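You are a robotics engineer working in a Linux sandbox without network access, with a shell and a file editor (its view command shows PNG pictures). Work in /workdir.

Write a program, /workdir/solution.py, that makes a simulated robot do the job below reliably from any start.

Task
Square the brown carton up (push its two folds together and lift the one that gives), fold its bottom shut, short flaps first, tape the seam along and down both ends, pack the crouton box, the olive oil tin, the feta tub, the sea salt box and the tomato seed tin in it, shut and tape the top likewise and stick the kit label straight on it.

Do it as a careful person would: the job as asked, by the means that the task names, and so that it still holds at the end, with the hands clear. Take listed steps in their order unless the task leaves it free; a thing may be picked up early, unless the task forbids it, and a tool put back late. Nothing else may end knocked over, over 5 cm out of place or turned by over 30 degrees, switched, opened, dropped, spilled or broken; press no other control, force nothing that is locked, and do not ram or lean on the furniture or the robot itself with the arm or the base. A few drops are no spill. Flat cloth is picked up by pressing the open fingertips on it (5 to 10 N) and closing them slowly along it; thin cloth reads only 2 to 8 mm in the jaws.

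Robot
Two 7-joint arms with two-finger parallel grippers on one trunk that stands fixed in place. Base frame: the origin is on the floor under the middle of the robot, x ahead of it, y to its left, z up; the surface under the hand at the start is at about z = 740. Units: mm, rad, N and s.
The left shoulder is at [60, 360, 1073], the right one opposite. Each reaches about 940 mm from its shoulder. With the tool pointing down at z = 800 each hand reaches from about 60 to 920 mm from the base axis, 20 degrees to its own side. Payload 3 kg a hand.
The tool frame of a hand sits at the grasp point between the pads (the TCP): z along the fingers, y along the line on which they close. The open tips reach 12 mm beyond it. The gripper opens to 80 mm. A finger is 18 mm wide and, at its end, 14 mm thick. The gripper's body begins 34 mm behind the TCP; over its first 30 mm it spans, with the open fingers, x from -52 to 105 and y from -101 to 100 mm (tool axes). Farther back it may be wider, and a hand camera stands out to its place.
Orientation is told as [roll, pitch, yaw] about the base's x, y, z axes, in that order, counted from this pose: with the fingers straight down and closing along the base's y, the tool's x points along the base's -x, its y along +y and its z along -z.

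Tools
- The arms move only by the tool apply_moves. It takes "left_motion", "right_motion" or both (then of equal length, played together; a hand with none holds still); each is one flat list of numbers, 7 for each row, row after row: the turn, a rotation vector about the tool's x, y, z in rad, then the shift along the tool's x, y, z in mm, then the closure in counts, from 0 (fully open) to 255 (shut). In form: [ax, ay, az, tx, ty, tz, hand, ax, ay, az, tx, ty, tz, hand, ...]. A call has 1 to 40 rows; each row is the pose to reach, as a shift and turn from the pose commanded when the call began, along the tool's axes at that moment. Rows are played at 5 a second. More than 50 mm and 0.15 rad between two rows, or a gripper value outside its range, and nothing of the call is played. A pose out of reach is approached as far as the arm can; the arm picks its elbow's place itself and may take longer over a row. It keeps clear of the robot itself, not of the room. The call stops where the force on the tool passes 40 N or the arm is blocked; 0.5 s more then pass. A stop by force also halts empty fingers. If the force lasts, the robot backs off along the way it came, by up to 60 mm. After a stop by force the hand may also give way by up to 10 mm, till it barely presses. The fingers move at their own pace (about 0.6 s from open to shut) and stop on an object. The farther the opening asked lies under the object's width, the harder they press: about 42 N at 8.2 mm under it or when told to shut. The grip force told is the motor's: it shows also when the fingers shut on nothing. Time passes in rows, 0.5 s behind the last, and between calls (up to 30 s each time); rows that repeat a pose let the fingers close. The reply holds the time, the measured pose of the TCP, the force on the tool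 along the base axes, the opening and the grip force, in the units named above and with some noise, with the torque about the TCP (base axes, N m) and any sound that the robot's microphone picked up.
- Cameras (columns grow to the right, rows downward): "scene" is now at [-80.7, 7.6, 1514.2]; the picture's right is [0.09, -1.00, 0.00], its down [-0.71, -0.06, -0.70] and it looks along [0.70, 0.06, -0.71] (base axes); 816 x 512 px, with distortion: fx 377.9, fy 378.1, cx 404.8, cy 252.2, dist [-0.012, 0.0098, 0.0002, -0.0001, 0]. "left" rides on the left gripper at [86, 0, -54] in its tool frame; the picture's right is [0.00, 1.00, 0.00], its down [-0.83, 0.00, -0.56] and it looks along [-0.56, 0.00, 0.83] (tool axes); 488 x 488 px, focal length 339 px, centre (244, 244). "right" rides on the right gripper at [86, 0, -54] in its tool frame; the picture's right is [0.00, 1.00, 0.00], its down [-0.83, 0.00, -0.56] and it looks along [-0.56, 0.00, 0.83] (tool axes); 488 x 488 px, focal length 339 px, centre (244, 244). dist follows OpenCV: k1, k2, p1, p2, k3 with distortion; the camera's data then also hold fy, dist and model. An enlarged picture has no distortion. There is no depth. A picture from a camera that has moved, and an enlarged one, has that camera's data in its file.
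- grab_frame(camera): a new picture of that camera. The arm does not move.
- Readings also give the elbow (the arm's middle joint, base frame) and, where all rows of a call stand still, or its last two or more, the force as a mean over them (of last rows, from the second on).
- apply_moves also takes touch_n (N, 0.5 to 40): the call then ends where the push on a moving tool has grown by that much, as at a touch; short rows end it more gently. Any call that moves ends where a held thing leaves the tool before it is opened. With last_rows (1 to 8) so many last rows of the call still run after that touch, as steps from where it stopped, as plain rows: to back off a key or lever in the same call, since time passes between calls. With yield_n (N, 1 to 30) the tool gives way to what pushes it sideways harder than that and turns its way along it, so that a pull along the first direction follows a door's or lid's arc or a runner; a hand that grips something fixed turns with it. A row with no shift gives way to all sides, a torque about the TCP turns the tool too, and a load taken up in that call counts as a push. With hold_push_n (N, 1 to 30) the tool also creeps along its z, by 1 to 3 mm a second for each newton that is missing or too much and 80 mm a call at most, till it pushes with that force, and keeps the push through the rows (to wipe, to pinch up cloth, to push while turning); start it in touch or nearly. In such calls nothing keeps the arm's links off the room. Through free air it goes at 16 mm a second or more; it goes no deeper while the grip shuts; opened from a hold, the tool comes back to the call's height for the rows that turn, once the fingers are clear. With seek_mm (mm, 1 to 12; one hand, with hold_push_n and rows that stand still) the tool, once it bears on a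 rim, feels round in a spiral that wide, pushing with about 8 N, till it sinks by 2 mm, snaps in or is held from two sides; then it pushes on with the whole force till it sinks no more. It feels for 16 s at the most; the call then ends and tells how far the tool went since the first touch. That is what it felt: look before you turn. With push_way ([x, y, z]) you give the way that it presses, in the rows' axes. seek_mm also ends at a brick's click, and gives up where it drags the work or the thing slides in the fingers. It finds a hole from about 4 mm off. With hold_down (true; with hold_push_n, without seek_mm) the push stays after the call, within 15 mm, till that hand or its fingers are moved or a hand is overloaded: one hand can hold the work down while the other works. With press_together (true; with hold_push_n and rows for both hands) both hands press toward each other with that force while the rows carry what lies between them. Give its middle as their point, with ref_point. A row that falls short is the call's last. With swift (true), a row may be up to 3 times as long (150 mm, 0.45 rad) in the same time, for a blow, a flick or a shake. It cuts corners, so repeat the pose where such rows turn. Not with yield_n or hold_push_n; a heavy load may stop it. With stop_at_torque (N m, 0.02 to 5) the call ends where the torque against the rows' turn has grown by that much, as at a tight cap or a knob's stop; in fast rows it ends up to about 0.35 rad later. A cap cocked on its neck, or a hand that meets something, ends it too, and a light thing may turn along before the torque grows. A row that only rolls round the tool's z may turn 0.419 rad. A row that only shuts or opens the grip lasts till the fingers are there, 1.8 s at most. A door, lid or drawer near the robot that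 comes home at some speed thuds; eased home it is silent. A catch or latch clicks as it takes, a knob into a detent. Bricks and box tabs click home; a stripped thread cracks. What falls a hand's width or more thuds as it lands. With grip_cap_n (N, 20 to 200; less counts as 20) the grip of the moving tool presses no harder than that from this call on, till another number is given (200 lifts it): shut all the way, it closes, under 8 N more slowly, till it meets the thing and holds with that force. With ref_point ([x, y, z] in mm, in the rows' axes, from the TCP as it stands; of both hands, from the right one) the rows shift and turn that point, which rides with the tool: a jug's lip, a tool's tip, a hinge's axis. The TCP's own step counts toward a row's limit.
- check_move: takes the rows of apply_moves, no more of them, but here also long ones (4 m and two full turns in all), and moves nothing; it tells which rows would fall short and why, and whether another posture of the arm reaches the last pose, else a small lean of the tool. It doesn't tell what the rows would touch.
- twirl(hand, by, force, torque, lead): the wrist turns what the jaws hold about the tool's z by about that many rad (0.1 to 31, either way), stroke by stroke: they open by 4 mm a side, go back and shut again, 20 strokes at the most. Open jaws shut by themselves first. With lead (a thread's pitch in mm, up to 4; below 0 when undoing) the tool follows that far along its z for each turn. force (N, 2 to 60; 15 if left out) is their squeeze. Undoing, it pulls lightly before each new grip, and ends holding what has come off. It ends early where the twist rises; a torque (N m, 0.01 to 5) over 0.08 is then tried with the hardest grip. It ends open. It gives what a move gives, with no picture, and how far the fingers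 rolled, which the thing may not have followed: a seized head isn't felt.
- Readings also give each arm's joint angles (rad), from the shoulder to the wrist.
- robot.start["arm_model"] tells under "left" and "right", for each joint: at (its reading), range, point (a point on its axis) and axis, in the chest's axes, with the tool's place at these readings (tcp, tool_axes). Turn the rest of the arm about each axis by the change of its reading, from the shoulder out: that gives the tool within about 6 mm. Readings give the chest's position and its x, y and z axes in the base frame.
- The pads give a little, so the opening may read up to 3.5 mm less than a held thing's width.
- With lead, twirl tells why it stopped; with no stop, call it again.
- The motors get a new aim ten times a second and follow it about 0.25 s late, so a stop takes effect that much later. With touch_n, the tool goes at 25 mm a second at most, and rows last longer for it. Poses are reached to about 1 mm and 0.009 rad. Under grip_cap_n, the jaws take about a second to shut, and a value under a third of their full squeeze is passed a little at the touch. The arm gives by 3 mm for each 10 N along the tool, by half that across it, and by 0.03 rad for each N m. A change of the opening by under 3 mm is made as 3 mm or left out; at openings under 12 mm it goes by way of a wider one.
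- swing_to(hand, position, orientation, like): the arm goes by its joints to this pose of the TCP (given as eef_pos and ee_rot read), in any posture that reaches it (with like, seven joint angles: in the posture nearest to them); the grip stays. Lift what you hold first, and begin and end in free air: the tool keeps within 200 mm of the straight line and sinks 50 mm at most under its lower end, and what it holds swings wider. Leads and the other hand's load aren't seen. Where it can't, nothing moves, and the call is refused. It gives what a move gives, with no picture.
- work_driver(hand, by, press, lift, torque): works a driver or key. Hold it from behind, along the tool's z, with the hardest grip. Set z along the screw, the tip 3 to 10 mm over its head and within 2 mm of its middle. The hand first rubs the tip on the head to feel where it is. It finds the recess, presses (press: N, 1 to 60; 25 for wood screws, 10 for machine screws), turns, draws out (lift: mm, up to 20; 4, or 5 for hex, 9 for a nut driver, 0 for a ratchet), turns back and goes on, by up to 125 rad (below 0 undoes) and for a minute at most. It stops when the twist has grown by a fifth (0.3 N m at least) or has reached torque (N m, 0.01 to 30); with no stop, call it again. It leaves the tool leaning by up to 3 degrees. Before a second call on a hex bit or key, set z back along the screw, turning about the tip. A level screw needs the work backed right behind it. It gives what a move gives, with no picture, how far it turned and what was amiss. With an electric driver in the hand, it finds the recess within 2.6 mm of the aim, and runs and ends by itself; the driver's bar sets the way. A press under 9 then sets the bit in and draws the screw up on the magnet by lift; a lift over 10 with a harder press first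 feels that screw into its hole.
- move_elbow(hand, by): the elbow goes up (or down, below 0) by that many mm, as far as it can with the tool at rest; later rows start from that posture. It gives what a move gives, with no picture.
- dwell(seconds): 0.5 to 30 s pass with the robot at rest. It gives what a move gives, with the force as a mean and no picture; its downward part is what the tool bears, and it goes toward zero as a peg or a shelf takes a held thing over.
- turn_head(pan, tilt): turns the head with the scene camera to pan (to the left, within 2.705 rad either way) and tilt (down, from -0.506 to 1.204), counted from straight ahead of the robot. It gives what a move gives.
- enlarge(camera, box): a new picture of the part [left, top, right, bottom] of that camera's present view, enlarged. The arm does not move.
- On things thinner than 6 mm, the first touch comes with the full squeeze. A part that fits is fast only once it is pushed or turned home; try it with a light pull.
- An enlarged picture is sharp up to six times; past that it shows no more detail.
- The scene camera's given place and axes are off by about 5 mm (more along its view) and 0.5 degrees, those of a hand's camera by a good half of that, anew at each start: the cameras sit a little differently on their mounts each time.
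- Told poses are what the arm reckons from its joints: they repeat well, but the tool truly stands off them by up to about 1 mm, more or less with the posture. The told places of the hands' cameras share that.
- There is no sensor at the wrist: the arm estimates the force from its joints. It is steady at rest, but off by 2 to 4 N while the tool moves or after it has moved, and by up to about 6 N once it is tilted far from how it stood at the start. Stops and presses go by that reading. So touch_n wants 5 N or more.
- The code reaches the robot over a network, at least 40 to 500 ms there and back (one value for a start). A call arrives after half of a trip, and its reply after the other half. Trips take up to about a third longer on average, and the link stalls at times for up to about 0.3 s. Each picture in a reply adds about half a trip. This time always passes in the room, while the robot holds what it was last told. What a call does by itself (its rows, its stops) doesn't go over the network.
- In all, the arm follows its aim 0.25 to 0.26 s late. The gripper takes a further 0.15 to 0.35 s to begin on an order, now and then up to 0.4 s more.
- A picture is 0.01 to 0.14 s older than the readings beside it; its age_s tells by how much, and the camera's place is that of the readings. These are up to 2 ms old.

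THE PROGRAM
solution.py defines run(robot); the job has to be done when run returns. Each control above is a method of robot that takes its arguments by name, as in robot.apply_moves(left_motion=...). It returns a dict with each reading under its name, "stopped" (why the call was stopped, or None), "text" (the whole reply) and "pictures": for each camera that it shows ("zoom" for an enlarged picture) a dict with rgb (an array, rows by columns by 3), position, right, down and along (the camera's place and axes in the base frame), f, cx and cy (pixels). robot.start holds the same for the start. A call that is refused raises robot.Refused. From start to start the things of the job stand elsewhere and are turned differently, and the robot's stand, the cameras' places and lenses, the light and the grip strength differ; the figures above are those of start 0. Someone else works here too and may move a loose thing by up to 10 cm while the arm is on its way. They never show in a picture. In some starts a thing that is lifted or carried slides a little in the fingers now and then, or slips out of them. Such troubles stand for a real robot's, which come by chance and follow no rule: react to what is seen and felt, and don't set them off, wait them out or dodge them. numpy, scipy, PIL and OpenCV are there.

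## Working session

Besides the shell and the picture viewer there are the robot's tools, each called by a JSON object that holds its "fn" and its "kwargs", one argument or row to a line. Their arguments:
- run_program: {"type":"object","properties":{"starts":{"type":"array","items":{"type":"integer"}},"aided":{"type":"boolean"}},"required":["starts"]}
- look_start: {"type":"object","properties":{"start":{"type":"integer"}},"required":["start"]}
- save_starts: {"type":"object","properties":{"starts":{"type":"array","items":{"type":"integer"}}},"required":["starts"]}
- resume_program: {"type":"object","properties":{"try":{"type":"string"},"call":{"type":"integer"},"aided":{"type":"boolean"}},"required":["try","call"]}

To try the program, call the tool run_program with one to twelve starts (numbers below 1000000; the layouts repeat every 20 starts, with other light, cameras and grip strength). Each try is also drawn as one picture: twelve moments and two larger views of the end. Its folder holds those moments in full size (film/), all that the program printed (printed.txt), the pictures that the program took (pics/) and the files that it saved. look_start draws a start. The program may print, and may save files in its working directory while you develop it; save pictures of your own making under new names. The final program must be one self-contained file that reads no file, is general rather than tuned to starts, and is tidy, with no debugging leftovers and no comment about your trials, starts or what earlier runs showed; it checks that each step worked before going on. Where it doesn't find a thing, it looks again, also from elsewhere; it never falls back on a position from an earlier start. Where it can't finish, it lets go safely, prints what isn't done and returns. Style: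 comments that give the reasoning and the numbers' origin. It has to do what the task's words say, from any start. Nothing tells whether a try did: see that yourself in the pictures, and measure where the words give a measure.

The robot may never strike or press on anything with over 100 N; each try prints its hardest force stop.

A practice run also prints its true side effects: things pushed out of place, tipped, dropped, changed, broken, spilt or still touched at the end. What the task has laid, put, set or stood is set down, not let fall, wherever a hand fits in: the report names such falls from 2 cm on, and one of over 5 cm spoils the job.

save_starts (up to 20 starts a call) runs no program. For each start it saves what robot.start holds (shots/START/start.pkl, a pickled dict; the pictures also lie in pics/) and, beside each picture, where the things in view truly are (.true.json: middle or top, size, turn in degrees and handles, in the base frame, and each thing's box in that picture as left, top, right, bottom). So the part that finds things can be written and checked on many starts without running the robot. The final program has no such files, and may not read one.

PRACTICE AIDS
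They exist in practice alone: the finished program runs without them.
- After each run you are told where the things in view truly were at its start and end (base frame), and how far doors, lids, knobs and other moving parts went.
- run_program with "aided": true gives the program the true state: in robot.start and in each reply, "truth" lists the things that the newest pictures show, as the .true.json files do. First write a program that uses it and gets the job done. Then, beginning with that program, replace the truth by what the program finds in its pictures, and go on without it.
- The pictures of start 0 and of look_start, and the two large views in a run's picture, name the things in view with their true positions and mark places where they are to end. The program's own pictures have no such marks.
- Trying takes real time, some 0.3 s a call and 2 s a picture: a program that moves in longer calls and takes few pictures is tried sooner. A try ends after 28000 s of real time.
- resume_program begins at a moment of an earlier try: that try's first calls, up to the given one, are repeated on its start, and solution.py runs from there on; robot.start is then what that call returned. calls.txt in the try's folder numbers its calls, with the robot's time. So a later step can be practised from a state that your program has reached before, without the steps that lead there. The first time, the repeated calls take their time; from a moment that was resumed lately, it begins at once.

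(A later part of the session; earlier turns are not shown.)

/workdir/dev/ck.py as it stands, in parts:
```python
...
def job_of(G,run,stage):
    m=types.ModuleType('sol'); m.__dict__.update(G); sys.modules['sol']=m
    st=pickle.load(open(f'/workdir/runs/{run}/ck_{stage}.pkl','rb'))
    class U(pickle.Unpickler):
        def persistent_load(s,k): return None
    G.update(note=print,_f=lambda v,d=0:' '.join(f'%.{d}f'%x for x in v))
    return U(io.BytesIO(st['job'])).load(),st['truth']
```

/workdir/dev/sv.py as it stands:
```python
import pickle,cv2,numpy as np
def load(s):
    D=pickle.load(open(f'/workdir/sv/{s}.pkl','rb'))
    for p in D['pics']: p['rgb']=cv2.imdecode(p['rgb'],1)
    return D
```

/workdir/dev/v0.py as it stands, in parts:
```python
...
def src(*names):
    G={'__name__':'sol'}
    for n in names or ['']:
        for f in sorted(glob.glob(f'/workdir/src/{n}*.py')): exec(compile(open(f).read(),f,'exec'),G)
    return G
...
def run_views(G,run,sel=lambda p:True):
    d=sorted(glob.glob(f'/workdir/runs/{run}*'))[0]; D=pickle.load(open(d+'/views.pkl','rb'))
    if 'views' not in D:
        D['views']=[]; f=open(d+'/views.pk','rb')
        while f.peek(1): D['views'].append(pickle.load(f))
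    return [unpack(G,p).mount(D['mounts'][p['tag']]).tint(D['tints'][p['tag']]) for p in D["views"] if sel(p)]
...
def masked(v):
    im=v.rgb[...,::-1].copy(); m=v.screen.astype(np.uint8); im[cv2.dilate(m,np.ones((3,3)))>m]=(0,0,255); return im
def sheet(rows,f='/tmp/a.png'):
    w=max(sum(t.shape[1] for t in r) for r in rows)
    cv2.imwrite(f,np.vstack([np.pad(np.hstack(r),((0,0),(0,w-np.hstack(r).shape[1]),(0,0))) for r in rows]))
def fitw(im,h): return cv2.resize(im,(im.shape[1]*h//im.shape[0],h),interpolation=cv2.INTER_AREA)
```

```bash
cd /workdir && cat src/50_job.py; cat src/35_find.py
```

```text
# ---------------------------------------------------------------------------------------------
# Keeping track of the table

def above(x, y, z, yaw=0, pitch=0, hand='left'):
    """A step with open jaws pointing down, told for the left hand and mirrored for the right."""
    return np.array([x, y * SIDE[hand], z], float), rz(yaw * SIDE[hand]) @ ry(pitch) @ DOWN, 80


STAND_BY = (380, 540, 1100)  # here a hand is out of the head's sight of the table
# Turning the hands between the pictures tells where the cameras sit on them.
FIRST_LOOKS = (STAND_BY, (430, 330, 1080), (450, 240, 1080, -60), (600, 260, 1080, -130), (520, 300, 1060, -50, 30),
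               (560, 190, 1100, 0, -8))
FURTHER_LOOKS = ((420, 320, 1140, 0, 10), (450, 520, 1020, 0, 15), (620, 420, 1100, -50, 15), (420, 400, 1000, 50),
                 (680, 330, 1050, -20, 20), (340, 200, 1020, 0, 15))


CLEAR_LEVEL = TABLE + 290  # over the flaps of the carton, whichever way up it stands
ANYWHERE = standing((600, 0), 0, (760, 1500, 190))  # the room that a lost thing may take up
CARTON_SEEN = 0.42  # a right fit shows over half of the edges, a wrong one a third at most


class Job:
    """The robot, and where the things were last seen."""

    def __init__(self, robot):
        self.arms = Arms(robot)
        self.eyes = Eyes(self.arms)
        self.room, self.seen, self.views = Room({}, 0), {}, []
        self.carton = self.clutter = self.tube_place = self.work_place = None
        self.gun_home, self.gun_taken = None, False
        self.missed = []  # each hand and step of a grip on the gun that the arm did not get to
        self.zones = []  # points that the hands and the carton are going to need
        self.aloft = False  # whether the carton is in the air between the hands
        self.held, self.grip = {}, {}  # for each hand: the name of what it holds, and how it holds it
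        self.packed = {}  # the goods in the carton, as blocks in its axes

    def put(self, name, place):
        self.seen[name], self.room.things[name] = place, THINGS[name][1](place)

    def remove(self, name):
        self.room.things.pop(name, None)

    def hold(self, hand, name, grip, balls):
        self.remove(name)
        self.held[hand], self.grip[hand], self.arms.load[hand] = name, grip, np.array(balls, float)
        self.arms.width[hand] = self.arms.opening(hand)

    def let_go(self, hand, opening):
        self.held.pop(hand, None)
        self.arms.width.pop(hand, None)
        self.arms.load[hand] = NO_LOAD
        self.arms.jaws(**{hand: opening})

    def withdraw(self, why):
        """After a stop, take the hands out of the work. What they still hold, they keep."""
        arms = self.arms
        if self.aloft:
            self.aloft = False
            arms.move(touch=8, **{h: [shifted(arms.aim[h], -160 * Z)] for h in HANDS})
        arms.take(arms.robot.dwell(seconds=1.5))  # jaws that have lost a thing shut, and the thing comes to rest
        for hand in HANDS:
            if self.held.get(hand) == 'kit label':
                if f'({hand} hand): the held thing left' in why:
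                    self.let_go(hand, 14)
            elif arms.aim[hand][2] == 0 and arms.opening(hand) < arms.width.get(hand, 90) - 8:
                self.let_go(hand, min(80, arms.opening(hand) + 14))
        for hand in HANDS[::-1]:  # the left hand may be holding the carton against the right one
            centres, radii = arms.balls(hand)
            low = CLEAR_LEVEL - (centres[:, 2] - radii)[len(ARM_RADII):].min()
            if low > 0:
                arms.ease(6, **{hand: [shifted(back(arms.aim[hand], 30), 20 * Z)]})
                arms.ease(25, **{hand: [shifted(arms.aim[hand], max(0, low - 20) * Z)]})

    def attempt(self, step, *more):
        """Do a step; where a move of it is stopped, withdraw and do it again."""
        why = None
        for _ in range(5):
            try:
                if why:
                    self.withdraw(why)
                return step(self, *more)
            except (Stopped, self.arms.robot.Refused) as stop:
                why = str(stop)
                note('AGAIN', step.__name__, why[:90], [f'{f.name}:{f.lineno}' for f in _tb.extract_tb(stop.__traceback__)[1:]])  # DEV
        raise Unfinished(why)

    def round_about(self, *without):
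        """The room with the carton in it, and without these things."""
        room = self.room.without(*without)
        room.things['carton'] = [self.carton.block()] if self.carton else []
        return room

    def blocks(self, *without):
        return self.round_about(*without).blocks()

    def go(self, *more, aside=False, **paths):
        """Take the hands, one after the other, to the first steps of their paths. more: further blocks to go round."""
        blocks = self.room.blocks() + list(more) + (self.carton.outline()[1] if self.carton else [])
        for hand, path in paths.items():
            self.arms.travel(hand, path, blocks, len(paths) == 1, aside)

    def stand_by(self, *hands, aside=False):
        self.go(aside=aside, **{h: [above(*STAND_BY, hand=h)] for h in hands})

    def seek(self, name, views, reach=None):
        """Find a thing within reach of where it was, or anywhere."""
        find, _, size = THINGS[name]
        area = WHOLE_TABLE if reach is None else near(THINGS[name][1](self.seen[name])[0].centre, size + reach)
        place = find(views, area, self.blocks(name))
        if place is not None:
            self.put(name, place)
        return place is not None

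    def search(self, names, views=(), hands=HANDS):
        """Look from more and more places till the things are found."""
        views = list(views)
        for look in (None,) + FURTHER_LOOKS:
            if look:
                self.go(ANYWHERE, **{h: [above(*look, hand=h)] for h in hands})
                views += [self.eyes.hand(h) for h in hands]
            names = [name for name in names if not self.seek(name, views)]
            if not names:
                return
        raise Unfinished('cannot find the ' + ' or the '.join(names))

    def find_again(self, name):
        hands = [h for h in HANDS if h not in self.held]
        self.remove(name)
        self.arms.lift(CLEAR_LEVEL, *hands)
        self.go(ANYWHERE, aside=True, **{h: [above(*STAND_BY, hand=h)] for h in hands})
        if name == 'tape gun' and self.gun_taken:
            return find_lost_gun(self)
        self.search([name], [*self.overview(170), *map(self.eyes.hand, hands)], hands)

    def look(self, name, hands):
        """Look at a thing again from where the hands are; tells by how much it has moved."""
        old = THINGS[name][1](self.seen[name])
        views = [self.eyes.hand(h) for h in hands]
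        if not self.seek(name, views, 15):
            views.append(self.eyes.scene(near(old[0].centre, THINGS[name][2] + 120)))
            if not self.seek(name, views, 120):
                self.find_again(name)
                return np.inf
        return max(cdist(a.corners(), b.corners()).min(1).max() for a, b in zip(old, self.room.things[name]))

    def overview(self, nearest=300):
        return [self.eyes.scene((nearest, 1000, y - 200, y + 200), TABLE + 120) for y in (430, 0, -430)]

    def views_round(self, spot):
        """Pictures of a spot from the head and from all sides that the nearer hand can get to."""
        hand, blocks = 'left' if spot[1] > 0 else 'right', [ANYWHERE, self.room.wall(), *self.blocks()]
        self.stand_by(OTHER[hand])
        views, toward = [self.eyes.scene(near(spot, 260), TABLE + 200)], spot - MIRROR[hand] @ SHOULDER
        outward = rz(np.degrees(np.arctan2(toward[1], toward[0])))
        for turned in (90, 30, -30, -90):
            # The camera then sees the spot in the middle of what the fingers leave free. Far out, the hand must lean.
            steps = [placed((340 * Z - 60 * X, DOWN, 80), np.r_[spot[:2], TABLE], outward @ ry(-lean) @ rz(turned))
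                     for lean in (0, 15, 30)]
            for step in [s for s in steps if margin(blocks, **{hand: [s]}) > 0 and gap_to(blocks, s) > 20][:1]:
                with contextlib.suppress(Stopped):
                    self.go(ANYWHERE, self.room.wall(), **{hand: [step]})
                    views.append(self.eyes.hand(hand))
        if hand == 'left':
            self.stand_by(hand)
        return views

    def look_round(self):
        """Someone may have moved something. What seems so from afar is looked at from close by."""
        self.stand_by(*HANDS, aside=True)
        views = self.overview(170) + [self.eyes.hand(h) for h in HANDS]
        for name in [name for name in THINGS if name in self.room.things]:
            place, old = self.seen[name], self.room.things[name][0]
            if self.seek(name, views, 15) or self.seek(name, views, 120):
                new = self.room.things[name][0]
                self.put(name, place)
                if cdist(old.corners(), new.corners()).min(1).max() > 9:
                    note('moved?', name, _f(old.centre), _f(new.centre))  # DEV
                    self.seek(name, self.views_round((old.centre + new.centre) / 2), 120)
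                    note('now', _f(self.room.things[name][0].centre))  # DEV

    def see_carton(self, hands, spread=(5, 3, 1, 4)):
        """Measure the carton from where the hands are; tells by how much its corners have moved."""
        def seen(find, *how_far):
            c, quality = max((find(self.views, g, self.room.blocks(), spread, *how_far) for g in guesses),
                             key=lambda f: f[1])
            note('carton', *how_far, _f(c.xy), _f([c.yaw, c.skew], 1), _f(c.flaps), c.taped, 'q%.2f' % quality, true_carton())  # DEV
            if quality >= CARTON_SEEN:
                self.carton = c
            return quality >= CARTON_SEEN

        old = self.carton
        # Once the flaps are creased, tape may hold them down or not.
        guesses = [old] + [old.with_flaps(CREASED if old.taped else SHUT, not old.taped)] * int(old.flaps.min() > 30)
        self.views = [self.eyes.hand(h) for h in hands] + [self.eyes.scene(near(old.xy, 190), old.origin[2] + FLAP)]
        if not seen(find_carton):
            self.views[-1] = self.eyes.scene(near(old.xy, 290), old.origin[2] + FLAP)
            if not seen(search_carton, 105, 14):
                self.go(ANYWHERE, aside=True, **{h: [above(*STAND_BY, hand=h)] for h in HANDS if h not in self.held})
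                self.views = self.overview() + [self.eyes.hand(h) for h in HANDS]
                if not seen(search_carton, 315, 42):
                    raise Unfinished('cannot find the carton')
                return np.inf
        return norm(self.carton.xy - old.xy) + 2.6 * abs(self.carton.yaw - old.yaw)

    def look_at_carton(self, guess, spread=(7, 4, 1, 4)):
        """Measure the carton well, with the hands over its ends."""
        self.carton = guess
        for _ in range(3):
            self.go(**{h: [within_reach(self.carton.view_from(SIDE[h]), h)] for h in HANDS})
            if self.see_carton(HANDS, spread) < 50:
                break
        return self.carton

    def off_place(self):
        """How far the carton's ends are from where it is to be worked on."""
        return norm((np.r_[self.carton.xy, self.carton.yaw] - self.work_place) * (1, 1, 2))

    def come_to_carton(self, paths):
        """Take the hands to the first steps of paths(carton), and see that it has stayed where it was."""
        for _ in range(4):
            c = self.carton
            self.go(**paths(c))
            if self.see_carton(list(paths(c))) < 7:
                self.carton = c
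                return c
            if not self.held:
                self.look_at_carton(self.carton)
        raise Unfinished('the carton does not stay in its place')


def survey(job):
    """Look at the table from all sides, calibrate the cameras and find everything."""
    arms, eyes = job.arms, job.eyes
    arms.move(FAST, **{h: [(np.r_[arms.aim[h][0][:2] - (30, 0), STAND_BY[2]], arms.aim[h][1], 80),
                           above(*STAND_BY, hand=h)] for h in HANDS})
    eyes.aim_head()
    views = job.overview()
    for look in FIRST_LOOKS:
        arms.move(FAST, **{h: [above(*look, hand=h)] for h in HANDS})
        views += [eyes.hand(h) for h in HANDS]
    eyes.mounts, eyes.tints = calibrate(views), tints(views)
    for v in views:
        v.tint(eyes.tints[v.camera])
    job.search(THINGS, views)
    job.gun_home = job.seen['tape gun']
    job.room.front = find_front(views, job.blocks())
    leaflet = find_leaflet(views, job.room.front)
    if leaflet:  # only an obstacle, which need not be there
        job.room.things['leaflet'] = [leaflet]
    job.clutter = find_clutter(views, job.blocks(), job.room.front)


# ---------------------------------------------------------------------------------------------
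# The things of the job. Sizes were measured in pictures from several sides.

# Length, width and height; hue, its tolerance and the saturation that counts. Feta is white.
GOODS = {
    'crouton box': ((100, 54, 40), (39, 18, 0.42)),
    'olive oil tin': ((90, 50, 32), (95, 36, 0.2)),
    'feta tub': ((70, 52, 36), None),
    'sea salt box': ((70, 46, 32), (211, 30, 0.2)),
    'tomato seed tin': ((60, 42, 22), (3, 18, 0.13)),
}
WHOLE_TABLE = (220, 900, -760, 760)


def near(xy, reach):
    return xy[0] - reach, xy[0] + reach, xy[1] - reach, xy[1] + reach


def line(*points):
    p = np.array(points, float)
    return np.stack([p[:-1], p[1:]], 1)


def ring(centre, radius, count):
    """A level circle as a polygon whose sides cut it evenly."""
    a = np.linspace(0, 360, count + 1)
    return line(*(np.array(centre) + radius / cos(180 / count) ** (2 / 3) * np.c_[cos(a), sin(a), 0 * a]))


def oblong(cells, middle, size):
    return (np.abs(cells - middle) - np.array(size) / 2).max(-1)


def match(layers, grid, reach, yaws, count=3):
    """The best places (x, y, yaw, score) for shapes that are filled and have a bare rim.

    layers: pairs of a map over the grid and a function that gives the distance from the shape.
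    """
    step = grid[1, 0, 0] - grid[0, 0, 0]
    n = int((reach + 16) / step)
    cells = np.stack(np.meshgrid(*[np.arange(-n, n + 1) * step] * 2, indexing='ij'), -1)
    scores = np.zeros((len(yaws),) + grid.shape[:2], np.float32)
    for (i, yaw), (image, shape) in itertools.product(enumerate(yaws), layers):
        out = shape(cells @ rz(yaw)[:2, :2])
        fill, rim = out < 0, (out > 4) & (out < 16)
        kernel = (fill / fill.sum() - rim / rim.sum()).astype(np.float32)
        scores[i] += cv2.filter2D(image, -1, kernel, borderType=cv2.BORDER_CONSTANT) / len(layers)
    best, turned, found = scores.max(0), scores.argmax(0), []
    for _ in range(count):
        i = np.unravel_index(best.argmax(), best.shape)
        found.append((*grid[i][:2], yaws[turned[i]], best[i]))
        best[norm(grid[..., :2] - grid[i][:2]) < 50] = -1
    return [f for f in found if f[3] > max(0.08, 0.25 * found[0][3])]
< truncated lines 308-346 >
...e card
    best, top = None, 0
    on_side = (length, height, width) if length > 75 else (height, length, width)
    for size in ((length, width, height), on_side, (height, width, length)):
        for bearer in bearers:
            foot = top_of(bearer) if bearer else floor
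            grid = plane_grid(*(near(bearer.centre, 90) if bearer else area), 4.0, foot + size[2])
            # Its sides have its colour too. They smear the top's outline one way and the foot's the other way.
            image = sum(mean_of_views(views, grid - Z * down, (lambda v, p: colour(v, p, *hue)) if hue else whiteness,
                                      others) for down in (0, size[2] - 2)) / 2
            for box in others:
                image[box.distance(grid - Z * size[2] / 2) < -3] = 0
            places = match([(image, lambda c: oblong(c, 0, size[:2]))], grid, np.hypot(*size[:2]) / 2,
                           np.arange(0, 180, 10), 5)
            places = [p for p in places if floor == TABLE or p[3] > 0.2]  # the carton's shades pass for red
            # Glare on the top can shift the colour's middle, and a squat box can seem turned by a quarter.
            for spread in ((5, 5, 7), (10, 10, 9)):
                x, quality = best_fit(good_model(size, foot), places, spread, views, others, 0.48, (0, 90))
                quality += 0.05 * (size[2] == height)  # it seldom lies otherwise than flat
                if x is not None and quality > top and (not bearer or bearer.distance(np.r_[x[:2], foot - 5]) < 5):
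                    best, top = standing(x, x[2], size, foot), quality
                if quality > 0.67:
                    break
        if top > 0.67:
            break
    return best


# The flat carton in its own axes: the flaps for the bottom toward -x, the folds at y = +-206.5.
# Seen from above are a short wall (left of the slots at y = 35) and a long wall.
FLAT_EDGES = np.concatenate([
    line((-48, 206.5, 746), (48, 206.5, 746)), line((-48, -206.5, 752), (48, -206.5, 752)),
    *[line((55 * s, -202.6, 752.6), (137.3 * s, -202.6, 752.6), (137.3 * s, 33, 752.6), (55 * s, 33, 752.6))
      for s in (1, -1)],
    *[line((55 * s, 203, 747), (133.7 * s, 203, 747), (133.7 * s, 37, 752.6), (55 * s, 37, 752.6)) for s in (1, -1)]])


def flat_block(flat):
    return standing(flat, flat[2], (275, 413, 13))


def card(view, points):
    """Card is some 12 degrees yellower than the wood."""
    return colour(view, points, WOOD + 13, 9, 0.14)


def find_flat(views, area, others=()):
    """Middle and yaw of the flat carton, or None."""
    grid = plane_grid(*area, 6.0, TABLE + 10)
    image = mean_of_views(views, grid, card, others)
    places = match([(image, lambda c: oblong(c, 0, (272, 410)))], grid, 250, np.arange(-90, 90, 4), 2)
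    return best_fit(lambda x: (FLAT_EDGES @ rz(x[2]).T + [x[0], x[1], 0], []), places, (7, 7, 2.5), views, others,
                    0.5, pitch=12)[0]


# The tape gun lies on its side plate. Its axes: the origin in the middle of the roller, x from the
# handle to the roller, y toward the roll and the blade, z up from the plate.
GUN_LEVEL = TABLE + 29
ROLL = np.array([-105, 60.0])
HANDLE = Box((-230.5, 32.7, 0), np.eye(3), (129, 21, 30))
PLATE = np.array([(x, y, -29) for x, y in ((-180, 71), (-73, 71), (5, 2), (-1, -7), (-42, 4), (-180, 17), (-180, 71))])
GUN_TOP = np.concatenate([ring((*ROLL, 24.5), 37, 16), ring((*ROLL, 24.5), 54.3, 20), ring((0, 0, 26), 12.4, 8),
                          HANDLE.edges(False)])
GUN_BODY = np.concatenate([ring((*ROLL, z), radius, 18) for z in (-24.5, 24.5) for radius in (37, 54.3)]
                          + [ring((*ROLL, 29), 14, 8), ring((0, 0, 26), 12.4, 8), line(*PLATE)])
GUN_EDGES = np.concatenate([GUN_BODY, HANDLE.edges()])
GUN_BOXES = [Box((*ROLL, 0), rz(a), (101, 42, 50)) for a in (0, 45, 90, 135)] + [
    Box((*ROLL, 0), np.eye(3), (28, 28, 58)), HANDLE,
    Box((-35, 15, 0), rz(-20), (100, 36, 54)), Box((-126, 44, -27), np.eye(3), (108, 54, 4)),
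    Box((-107, 25, -27), rz(-5.6), (142, 30, 4)), Box((-61, 38, -27), rz(-42), (60, 34, 4))]
GUN_BALLS = np.array([[0, 0, 0, 35], [*ROLL, 0, 62], [-50, 25, 0, 45], [-220, 33, 0, 25], [-275, 33, 0, 25]])


def gun_boxes(origin, frame):
    return [Box(origin + frame @ b.centre, frame @ b.axes, 2 * b.half) for b in GUN_BOXES]


def on_table(xy, frame):
    """The gun's origin and axes with its handle over xy and its body on the table."""
    return np.r_[xy - (frame @ HANDLE.centre)[:2], TABLE - (GUN_BODY @ frame[2]).min()], frame


def mint(view, points):
    """The green of the gun's hub and handle. It is pale, so the light can shift its hue by 30 degrees either way."""
    return colour(view, points, 135, 56, 0.1)


def lies_flat(gun):
    return gun[1][2, 2] > cos(8)


def gun_middle(gun):
    return gun[0] + gun[1] @ (-140, 45, 0)


def gun_likeness(views, origins, frames, others=()):
    """0 to 1: the handle is green and the tape orange; one side shows the green hub, the other the grey plate."""
    def placed_points(points):
        return origins[:, None] + np.array(points, float) @ np.swapaxes(frames, 1, 2)

    handle = placed_points(HANDLE.at(np.outer(np.linspace(-58, 44, 8), X)))
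    hub, tape = placed_points(ring((*ROLL, 25), 26, 8)[:, 0]), placed_points(ring((*ROLL, 0), 47, 12)[:7, 0])
    plate = placed_points([(x, y, -29) for x in (-170, -130, -85) for y in (25, 62)] + [(-55, 30, -29), (-25, 13, -29)])
    total, count = np.zeros((2, len(origins)))
    for v in views:
        facing = (unit(v.eye - hub.mean(1)) * frames[:, :, 2]).sum(1)[:, None]
        for points, weight, looks in ((hub, facing, mint(v, hub)), (plate, -facing, whiteness(v, plate, 0.1))):
            weight = np.maximum(weight - 0.4, 0) * v.shows(points, others)  # seen aslant, the plate mirrors the wood
            total, count = total + (weight * looks).sum(1), count + weight.sum(1)
    orange = mean_of_views(views, tape, lambda v, p: colour(v, p, 30, 16, 0.25), others).mean(1)
    # A falling gun can push away what seems to hide it.
    green = np.maximum(mean_of_views(views, handle, mint, others), mean_of_views(views, handle, mint)).mean(1)
    return green * (0.3 + 0.7 * (total + 1.4) / (count + 2)) * np.minimum(1, 0.4 + 2 * orange)


def gun_turned(gun, roll, pitch=0, yaw=0):
    """The gun turned about its own axes through the handle's front end."""
    frame = gun[1] @ rx(roll) @ ry(pitch) @ rz(yaw)
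    return gun[0] + (gun[1] - frame) @ HANDLE.at(64 * X), frame


def fit_gun(gun, views, others, spread=(4, 4, 3, 5, 3, 3)):
    """Shift and turn the gun till it fits; gives its origin and axes, and how well it fits."""
    def moved(x):
        origin, frame = gun_turned(gun, *x[3:])
        return origin + x[:3], frame

    def model(x):
        origin, frame = moved(x)
        return origin + GUN_EDGES @ frame.T, gun_boxes(origin, frame)

    x, quality = fit(model, np.zeros(6), spread, views, others)
    origin, frame = moved(x)
    return (origin, frame), quality * min(1, gun_likeness(views, origin[None], frame[None], others)[0] / 0.7)


def gun_guesses(views, area, others, step=8.0):
    """Ways for the gun to lie, the likeliest first: a green bar leads to a lump on the table that is no wood."""
    def mean(volume, middles, points):
        cells = np.rint((middles[:, None] + points - grid[0, 0, 0]) / step).astype(int)
        return volume.flat[np.ravel_multi_index(cells.T[[2, 0, 1]], volume.shape, 'clip')].mean(0)

    def no_wood(view, points):
        return np.maximum(colour(view, points, 30, 16, 0.55), whiteness(view, points, 0.1))

    grid = np.array([plane_grid(*area, step, TABLE + z) for z in np.arange(-40, 230, step)])
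    green = mean_of_views(views, grid, mint, others)
    lump = np.minimum(1, green + mean_of_views(views, grid, no_wood, others))
    middles = grid[(green > 0.45) & (grid[..., 2] < TABLE + 190)]
    middles = middles[::1 + len(middles) // 4000]
    bar = np.outer(np.linspace(-54, 42, 5), X)
    beside = np.concatenate([bar[::2] + by for by in (34 * Y, -34 * Y, 38 * Z, -38 * Z)])
    body = np.r_[ring((*ROLL, 0), 38, 7)[:, 0], [(-50, 25, 0), (-25, 12, 0)]] - HANDLE.centre
    guesses = []
    for yaw, pitch in itertools.product(range(0, 360, 8), range(-40, 71, 10)):
        way = rz(yaw) @ ry(pitch)
        worth = mean(green, middles, bar @ way.T) - mean(green, middles, beside @ way.T)
        bars, worth = middles[worth > 0.3], worth[worth > 0.3]
        for roll in range(0, 360, 30) if len(bars) else ():
            frame = way @ rx(roll)
            afloat = bars[:, 2] - TABLE + ((GUN_BODY - HANDLE.centre) @ frame[2]).min()
            score = worth * mean(lump, bars, body @ frame.T) / (1 + (afloat / 25) ** 2)
            guesses += [(score[i], bars[i], frame) for i in np.argsort(-score)[:3]]
    if not guesses:
        return
    score, middles, frames = map(np.array, zip(*guesses))
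    origins = middles - frames @ HANDLE.centre
    score *= gun_likeness(views, origins, frames, others) / (1 + ((middles[:, 2] - GUN_LEVEL) / 300) ** 2)
    for part in (middles, gun_middle((origins, frames))):  # what few pictures show is little to go by
        score *= np.minimum(sum(v.shows(part) for v in views) + 0.5, 3) / 3 * (part[:, 0] < area[1])
    while score.max() > 0.03:
        i = score.argmax()
        yield (origins[i], frames[i]), score[i]
        score[(norm(origins - origins[i]) < 70) & ((frames * frames[i]).sum((1, 2)) > 1 + 2 * cos(40))] = 0


def find_fallen_gun(views, area, others=()):
    """The origin and axes of a gun that may lie on its edge or its back, or lean on something; or None."""
    def refit(fits, count, spread):
        return [fit_gun(gun, views, others, spread) for gun, _ in sorted(fits, key=lambda f: -f[1])[:count]]

    fits = refit(itertools.islice(gun_guesses(views, area, others), 20), 20, (7, 7, 6, 9, 4, 4))
    # The handle alone fits however the gun is rolled about it.
    fits += [fit_gun(gun_turned(gun, roll), views, others, (5, 5, 5, 9, 3, 3))
             for gun, _ in refit(fits, 1, (4, 4, 3, 5, 3, 3)) for roll in range(0, 360, 24)]
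    for count, scale in ((8, 1.7), (4, 1.7), (2, 1.2), (2, 0.7)):
        fits = refit(fits, count, scale * np.array((4, 4, 3, 4, 3, 3)))
    if DEBUG: DEBUG.append(fits)  # DEV
    gun, quality = max(fits, key=lambda f: f[1], default=(None, 0))
    return gun if quality > 0.42 and sum(v.shows(gun_middle(gun)) for v in views) > 1 else None


def find_gun(views, area, others=()):
    """The origin and axes of the gun as it lies on its plate, or None."""
    grid = plane_grid(*area, 4.0, GUN_LEVEL + 20)
    image = mean_of_views(views, grid, mint, others)
    layers = [(image, lambda c: norm(c) - 37), (image, lambda c: oblong(c, HANDLE.centre[:2] - ROLL, (129, 22)))]

    def origin(x):
        return np.array([x[0], x[1], GUN_LEVEL]) - rz(x[2]) @ [*ROLL, 0]

    def model(x):
        o, frame = origin(x), rz(x[2])
        return o + GUN_TOP @ frame.T, [Box(o + frame @ HANDLE.centre, frame, 2 * HANDLE.half)]

    x = best_fit(model, match(layers, grid, 200, np.arange(-180, 180, 5), 2), (4, 4, 3), views, others, 0.45)[0]
    return None if x is None else (origin(x), rz(x[2]))


# The label lies on its feeder, x from its free end to its green band; the feeder's middle is 26 mm
# along x from the label's.
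LABEL_LEVEL = TABLE + 75
LABEL_EDGES = np.concatenate([line((35, 38.5, 0), (-57.5, 38.5, 0), (-57.5, -38.5, 0), (35, -38.5, 0), (35, 38.5, 0)),
                              line((35, 38.5, 0), (57.5, 38.5, 0), (57.5, -38.5, 0), (35, -38.5, 0))])


def find_label(views, area, others=()):
    """Middle and yaw of the label on its feeder, or None."""
    grid = plane_grid(*area, 4.0, LABEL_LEVEL)
    layers = [(mean_of_views(views, grid, whiteness, others), lambda c: oblong(c, (-11, 0), (92, 76))),
              (mean_of_views(views, grid, lambda v, p: colour(v, p, 112, 40, 0.15), others),
               lambda c: oblong(c, (46, 0), (22, 76)))]
    return best_fit(lambda x: (LABEL_EDGES @ rz(x[2]).T + [x[0], x[1], LABEL_LEVEL], []),
                    match(layers, grid, 70, np.arange(-180, 180, 8)), (4, 4, 5), views, others, 0.5)[0]


def label_boxes(label):
    """The label, with the room under its free end, and its feeder."""
    return [standing(label, label[2], (116, 78, 76)),
            standing(label[:2] + (rz(label[2]) @ [26, 0, 0])[:2], label[2], (118, 120, 75))]


def find_front(views, others):
    """x of the table's front edge. The scene camera also sees the lower edge of the 30 mm top."""
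    def model(x):
        top = Box((x[0] + 300, 0, TABLE - 15), rz(x[1]), (600, 1000, 30))
        return np.concatenate([line(top.at((-300, -450, z)), top.at((-300, 450, z))) for z in (-15, 15)]), [top]

    return max((fit(model, (x, 0), (12, 0.5), views, others, 25, (1, 0.2)) for x in range(220, 500, 40)),
               key=lambda f: f[1])[0][0]


def leaflet_box(x):
    """The leaflet is an A3 sheet that leans back by 27 degrees; x tells its foot's middle and its yaw."""
    frame = rz(x[2]) @ ry(27)
    return Box(np.r_[x[:2], TABLE + 2] + frame @ (60, 0, 148.5), frame, (120, 420, 297))


def find_leaflet(views, front):
    """The block of the leaflet and its stand, or None."""
    def model(x):
        return line(*leaflet_box(x).at(np.array([(-1, 1, 1), (-1, 1, -1), (-1, -1, -1), (-1, -1, 1), (-1, 1, 1)])
                                       * (60, 210, 148.5))), []

    # From the robot's head the sheet covers the table behind its foot. The wall, as white, is 700 mm back.
    grid = plane_grid(front + 250, front + 620, -600, 600, 8.0, TABLE)
    image = mean_of_views([v for v in views if v.camera == 'scene'], grid, lambda v, p: whiteness(v, p, 0.2))
    places = match([(image, lambda c: oblong(c, (30, 0), (60, 440)))], grid, 230, np.arange(-21, 22, 3), 6)
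    x = best_fit(model, places, (8, 12, 2), views, (), 0.4, pitch=15)[0]
    return None if x is None else leaflet_box(x)


def find_clutter(views, known, front):
    """Points over the things on the table that are no part of the job: no picture shows wood there."""
    grid = plane_grid(front + 20, 900, -850, 850, 5.0, TABLE)
    bare, seen = np.zeros((2,) + grid.shape[:2], bool)
    for v in views:
        shown = v.shows(grid)
        _, s, light = v.hsv(grid)
        bare |= shown & (colour(v, grid, WOOD + 1, 9, 0.12) > 0.8) & (s < 0.6) & (light > 0.2)
        seen |= shown
    for box in known:
        bare |= box.distance(grid + Z) < 25
    return grid[::2, ::2][ndimage.binary_opening(seen & ~bare, np.ones((5, 5)))[::2, ::2]]


# For each thing: how to find it, the blocks that it fills, and how far it reaches from the first one.
THINGS = {
    'flat carton': (find_flat, lambda flat: [flat_block(flat)], 260),
    'tape gun': (find_gun, lambda gun: gun_boxes(*gun), 210),
    'kit label': (find_label, label_boxes, 80),
    **{name: (functools.partial(find_good, name), lambda box: [box], 70) for name in GOODS},
}
```

```bash
cd /workdir && cat dev/ck.py | head -120; ls runs/118_start136 | head -40; sed -n '335,351p' runs/118_start136/log.txt | cut -c1-200
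```

```text
import sys,types,pickle,io,glob
from v0 import *
def job_of(G,run,stage):
    m=types.ModuleType('sol'); m.__dict__.update(G); sys.modules['sol']=m
    st=pickle.load(open(f'/workdir/runs/{run}/ck_{stage}.pkl','rb'))
    class U(pickle.Unpickler):
        def persistent_load(s,k): return None
    G.update(note=print,_f=lambda v,d=0:' '.join(f'%.{d}f'%x for x in v))
    return U(io.BytesIO(st['job'])).load(),st['truth']
calls.txt
ck_pack.pkl
ck_shut_bottom.pkl
ck_square_up.pkl
ck_stand_again.pkl
ck_stand_square.pkl
ck_survey.pkl
ck_tape_bottom.pkl
ck_turn_upright.pkl
f0461_fail.png
film
film.png
log.txt
pics
printed.txt
solution.py
views.pk
views.pkl
298 scene<see_carton<look_at_carton<stand_square<attempt 
# carton 612 -1 20.1 -0.2 1 1 0 -0 False q0.67 TRUE C 692 30 792 y-70 t90 bbf=90 btf=1 bw=90 fbf=90 lbf=90 lw=90 rbf=90 rw=90
##### pack
299 swing<travel<go<stand_by<put_in<attempt<pack<attempt t566.8 l:545 177 1004 F -1 -2 -0 o80 r:566 -420 1084 F -0 0 -1 o80
300 swing<travel<go<stand_by<put_in<attempt<pack<attempt t569.4 l:545 178 1004 F -2 -1 -0 o80 r:381 -539 1100 F -0 1 0 o80
301 move<travel<go<stand_by<put_in<attempt<pack<attempt t571.3 l:545 178 1004 F -1 -1 -0 o80 r:379 -541 1099 F -0 0 -2 o80
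302 swing<travel<go<pick<put_in<attempt<pack<attempt t573.2 l:548 222 937 F -2 -0 -0 o80 r:379 -541 1099 F -2 -1 0 o80
303 swing<travel<go<pick<put_in<attempt<pack<attempt t575.0 l:521 270 845 F -0 -1 1 o80 r:379 -541 1099 F -1 -1 0 o80
304 move<travel<go<pick<put_in<attempt<pack<attempt t576.2 l:521 271 845 F -1 -1 -0 o68 r:379 -541 1099 F -1 -1 0 o80
305 move<jaws<pick<put_in<attempt<pack<attempt t577.2 l:521 271 845 F -1 -1 -0 o68 r:379 -541 1099 F -1 -1 0 o80
306 hand<look<pick<put_in<attempt<pack<attempt 
307 move<pick<put_in<attempt<pack<attempt t579.8 l:520 271 799 F -1 -1 0 o68 r:379 -541 1099 F -0 -0 -1 o80
308 move<pick<put_in<attempt<pack<attempt t581.8 l:520 271 776 F -1 -1 0 o68 r:379 -541 1099 F -0 1 -1 o80
309 move<jaws<pick<put_in<attempt<pack<attempt t584.2 l:520 271 776 F -1 -1 0 o52 r:379 -541 1099 F -0 1 -1 o80
310 move<pick<put_in<attempt<pack<attempt t585.6 l:520 271 796 F -1 -1 -2 o52 r:379 -541 1099 F 0 1 -1 o80 [crouton INl -0 0 16 y6 t0]
311 move<ease<lift<pick<put_in<attempt<pack<attempt t587.0 l:519 271 910 F -1 -0 -1 o44 r:379 -541 1099 F 0 0 0 o80 STOP stopped in row 4 (left hand): the held thing left the tool; the commanded pose 
# AGAIN put_in (left hand): the held thing left the tool ['put_in:2851', 'pick:2170', 'lift:493', 'ease:487', 'move:448']
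```

```bash
cd /workdir && cat dev/v0.py | head -120; sed -n 64,110p src/35_find.py; cat src/38_eyes.py
```

```text
import sys,time,pickle,glob,numpy as np,cv2
sys.path.insert(0,'/workdir/dev')
from sv import load
def src(*names):
    G={'__name__':'sol'}
    for n in names or ['']:
        for f in sorted(glob.glob(f'/workdir/src/{n}*.py')): exec(compile(open(f).read(),f,'exec'),G)
    return G
TR=pickle.load(open('/workdir/sv/truths.pkl','rb'))
def unpack(G,p):
    p=dict(p); p['rgb']=cv2.imdecode(p['rgb'],1)[...,::-1]; v=G['View'](p,p['tag']); v.screen=cv2.imdecode(p["screen"],0); v.info=p; return v
def views(G,s,cal=True):
    P=load(s)['pics'][1:]; E=pickle.load(open('/workdir/sv/cal.pkl','rb'))[s]
    V=[G['View'](p,p['tag'] if p['tag'] in ('left','right') else 'scene') for p in P]
    for v in V:
        v.mount(E[v.camera])
        if v.camera!='scene': v.screen[335:,:125]=1; v.screen[335:,363:]=1
    t=G['tints'](V); G['TINT']=t
    return [v.tint(t[v.camera]) for v in V]
def flat_truth(T):
    t=T['brown carton']; a=np.radians(t['yaw']); return np.array(t['centre'][:2])+85*np.array([np.cos(a),np.sin(a)]),t['yaw']+90
def run_views(G,run,sel=lambda p:True):
    d=sorted(glob.glob(f'/workdir/runs/{run}*'))[0]; D=pickle.load(open(d+'/views.pkl','rb'))
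    if 'views' not in D:
        D['views']=[]; f=open(d+'/views.pk','rb')
        while f.peek(1): D['views'].append(pickle.load(f))
    return [unpack(G,p).mount(D['mounts'][p['tag']]).tint(D['tints'][p['tag']]) for p in D["views"] if sel(p)]
def carton_of(G,v):
    k=v.info['carton']; return G['Carton'](k['xy'],k['yaw'],k['bottom_up'],k['skew'],k['flaps'],k.get('taped',False))
def show(G,v,c=None,h=300,E=None,P=()):
    im=masked(v)
    if E is None: E,P=(c or carton_of(G,v)).outline()
    for e in E:
        p=np.linspace(e[0],e[1],12); p=p[v.shows(p,P)]
        for u in v.project(p): cv2.circle(im,(int(u[0]*8-4),int(u[1]*8-4)),10,(255,255,0),-1,cv2.LINE_AA,3)
    return fitw(im,h)
def crop(v,P,edges=None,r=60,out=190,col=(255,255,0),more=None):
    uv=v.project(P); k=r*v.f/np.linalg.norm(P-v.eye); z=out/(2*k)
    M=np.array([[z,0,out/2-z*(uv[0]-.5)-.5],[0,z,out/2-z*(uv[1]-.5)-.5]]); im=cv2.warpAffine(masked(v),M,(out,out),flags=cv2.INTER_CUBIC)
    for E,c in ((edges,col),(more,(255,0,255))):
        if E is not None:
            for e in E:
                p=e[0]+(e[1]-e[0])*np.linspace(0,1,max(2,int(np.linalg.norm(e[1]-e[0])*out/r/16)))[:,None]
                for u in (v.project(p)-uv)*z+out/2-.5: cv2.circle(im,(int(round(u[0]*8)),int(round(u[1]*8))),6,c,-1,cv2.LINE_AA,3)
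    return im
def masked(v):
    im=v.rgb[...,::-1].copy(); m=v.screen.astype(np.uint8); im[cv2.dilate(m,np.ones((3,3)))>m]=(0,0,255); return im
def sheet(rows,f='/tmp/a.png'):
    w=max(sum(t.shape[1] for t in r) for r in rows)
    cv2.imwrite(f,np.vstack([np.pad(np.hstack(r),((0,0),(0,w-np.hstack(r).shape[1]),(0,0))) for r in rows]))
def fitw(im,h): return cv2.resize(im,(im.shape[1]*h//im.shape[0],h),interpolation=cv2.INTER_AREA)
        if DEBUG: DEBUG.append((quality, filled))  # DEV
        if quality > least and quality * min(filled / 0.2, 1) > top:
            best, top = x, quality * min(filled / 0.2, 1)
    return best, top


DEBUG = []  # DEV


def good_model(size, foot):
    def model(x):
        # Edges are rounded by about 1 mm, and a frame is printed 2.5 mm inside the top's outline.
        box = standing(x, x[2], np.subtract(size, (1.6, 1.6, 0.4)), foot)
        frame = np.array([(1, 1), (1, -1), (-1, -1), (-1, 1), (1, 1)]) * (np.array(size[:2]) / 2 - 2.5)
        return np.concatenate([box.edges(), line(*box.at(np.c_[frame, [size[2] / 2] * 5]))]), [box]

    return model


def find_good(name, views, area, others=(), floor=TABLE):
    """The block of one of the goods, or None. It stands on whichever face, on the floor or on another of them.

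    The block's second axis is the one to grasp it across. others: the blocks that can hide it. Those
    among them that are no bigger than the goods can bear it.
    """
    (length, width, height), hue = GOODS[name]
    bearers = [None]
    if floor > TABLE:
        bearers += [box for box in others if norm(box.half) < 62]
        if name == 'crouton box':
            hue = 29, 18, 0.65  # in the carton's brown light only its saturation tells it from the card
    best, top = None, 0
    on_side = (length, height, width) if length > 75 else (height, length, width)
    for size in ((length, width, height), on_side, (height, width, length)):
        for bearer in bearers:
            foot = top_of(bearer) if bearer else floor
            grid = plane_grid(*(near(bearer.centre, 90) if bearer else area), 4.0, foot + size[2])
            # Its sides have its colour too. They smear the top's outline one way and the foot's the other way.
            image = sum(mean_of_views(views, grid - Z * down, (lambda v, p: colour(v, p, *hue)) if hue else whiteness,
                                      others) for down in (0, size[2] - 2)) / 2
            for box in others:
                image[box.distance(grid - Z * size[2] / 2) < -3] = 0
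            places = match([(image, lambda c: oblong(c, 0, size[:2]))], grid, np.hypot(*size[:2]) / 2,
                           np.arange(0, 180, 10), 5)
            places = [p for p in places if floor == TABLE or p[3] > 0.2]  # the carton's shades pass for red
            # Glare on the top can shift the colour's middle, and a squat box can seem turned by a quarter.
            for spread in ((5, 5, 7), (10, 10, 9)):


class Eyes:
    """Takes pictures, with the mounts' errors and the colour casts taken off and the robot masked."""

    BALL = unit(np.array([p for p in itertools.product((-1, 0, 1), repeat=3) if any(p)])) * 1.15

    def __init__(self, arms):
        self.arms, self.mounts, self.tints, self.wide = arms, {}, {}, None

    def robot_parts(self):
        for hand in HANDS:
            p, r = self.arms.pose(hand)
            for centre, radius in zip(arm_balls(self.arms.joints(hand), hand), ARM_RADII):
                yield centre + radius * self.BALL
            yield MIRROR[hand] @ SHOULDER + (85, 110, 130) * self.BALL
            for points in ([b.at(Box.CORNERS * (b.half + 2)) for b in HAND_BOXES]
                           + [finger(self.arms.opening(hand), s) * (1.3, 1, 1) for s in (1, -1)]):
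                yield p + points @ r.T

    def view(self, picture, camera):
        v = View(picture, camera).mount(self.mounts.get(camera, np.zeros(6))).tint(self.tints.get(camera, 0))
        for points in self.robot_parts():
            ahead = points[(points - v.eye) @ v.axes[:, 2] > 40]
            if len(ahead) > 2:
                cv2.fillConvexPoly(v.screen, cv2.convexHull(v.project(ahead).astype(np.int32)), 1)
        v.screen = cv2.dilate(v.screen, np.ones((9, 9)))
        return v

    def hand(self, hand):
        return self.view(self.arms.robot.grab_frame(camera=hand)['pictures'][hand], hand)

    def aim_head(self):
        """Turn the head to the table once; the scene camera's error is known for this place alone."""
        self.arms.take(self.arms.robot.turn_head(pan=0, tilt=0.85))
        self.wide = View(self.arms.robot.grab_frame(camera='scene')['pictures']['scene'], 'scene')

    def scene(self, area, top=TABLE + 80):
        """An enlarged picture of an area of the table (x from, to, y from, to) up to a height."""
        uv = self.wide.project(np.array(list(itertools.product(area[:2], area[2:], (TABLE, top)))))
        low = np.clip(uv.min(0), 0, self.wide.size - 60)
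        box = np.r_[low, np.clip(uv.max(0), low + 60, self.wide.size)].round().astype(int)
        return self.view(self.arms.robot.enlarge(camera='scene', box=box.tolist())['pictures']['zoom'], 'scene')
```

```bash
cd /workdir && sed -n 50,68p src/35_find.py; cat > x/d136.py <<'EOF'
from ck import *
G=src(); globals().update(G)
job,T=job_of(G,'118_start136','pack')
V=run_views(G,'118_start136',lambda p:True)
print([ (k,type(v).__name__) for k,v in V[0].info.items()])
V=[v for v in V if 327<=v.info.get('call',v.info.get('n',0))<=337]
print([(v.camera,v.info.get('call')) for v in V])
sheet([[fitw(masked(v),300) for v in V[:3]],[fitw(masked(v),300) for v in V[3:]]])
EOF
./py x/d136.py
```

```text
    best, turned, found = scores.max(0), scores.argmax(0), []
    for _ in range(count):
        i = np.unravel_index(best.argmax(), best.shape)
        found.append((*grid[i][:2], yaws[turned[i]], best[i]))
        best[norm(grid[..., :2] - grid[i][:2]) < 50] = -1
    return [f for f in found if f[3] > max(0.08, 0.25 * found[0][3])]


def best_fit(model, places, spread, views, others, least, turns=(0,), pitch=7.0):
    """The numbers (x, y, yaw) of the place where both colour and edges agree best, or None; and how well."""
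    best, top = None, 0
    for place, extra in itertools.product(places, turns):
        x, quality = fit(model, np.add(place[:3], (0, 0, extra)), spread, views, others, pitch)
        filled = max(p[3] * (norm(x[:2] - p[:2]) < 40) for p in places)
        if DEBUG: DEBUG.append((quality, filled))  # DEV
        if quality > least and quality * min(filled / 0.2, 1) > top:
            best, top = x, quality * min(filled / 0.2, 1)
    return best, top

[('rgb', 'ndarray'), ('f', 'float'), ('cx', 'float64'), ('cy', 'float64'), ('position', 'ndarray'), ('right', 'ndarray'), ('down', 'ndarray'), ('along', 'ndarray'), ('tag', 'str'), ('screen', 'ndarray'), ('call', 'int'), ('stage', 'str'), ('truth', 'dict'), ('new', 'list'), ('poses', 'dict'), ('carton', 'NoneType')]
[('scene', 328), ('scene', 329), ('scene', 330), ('left', 331), ('right', 332), ('right', 336), ('scene', 337)]
```

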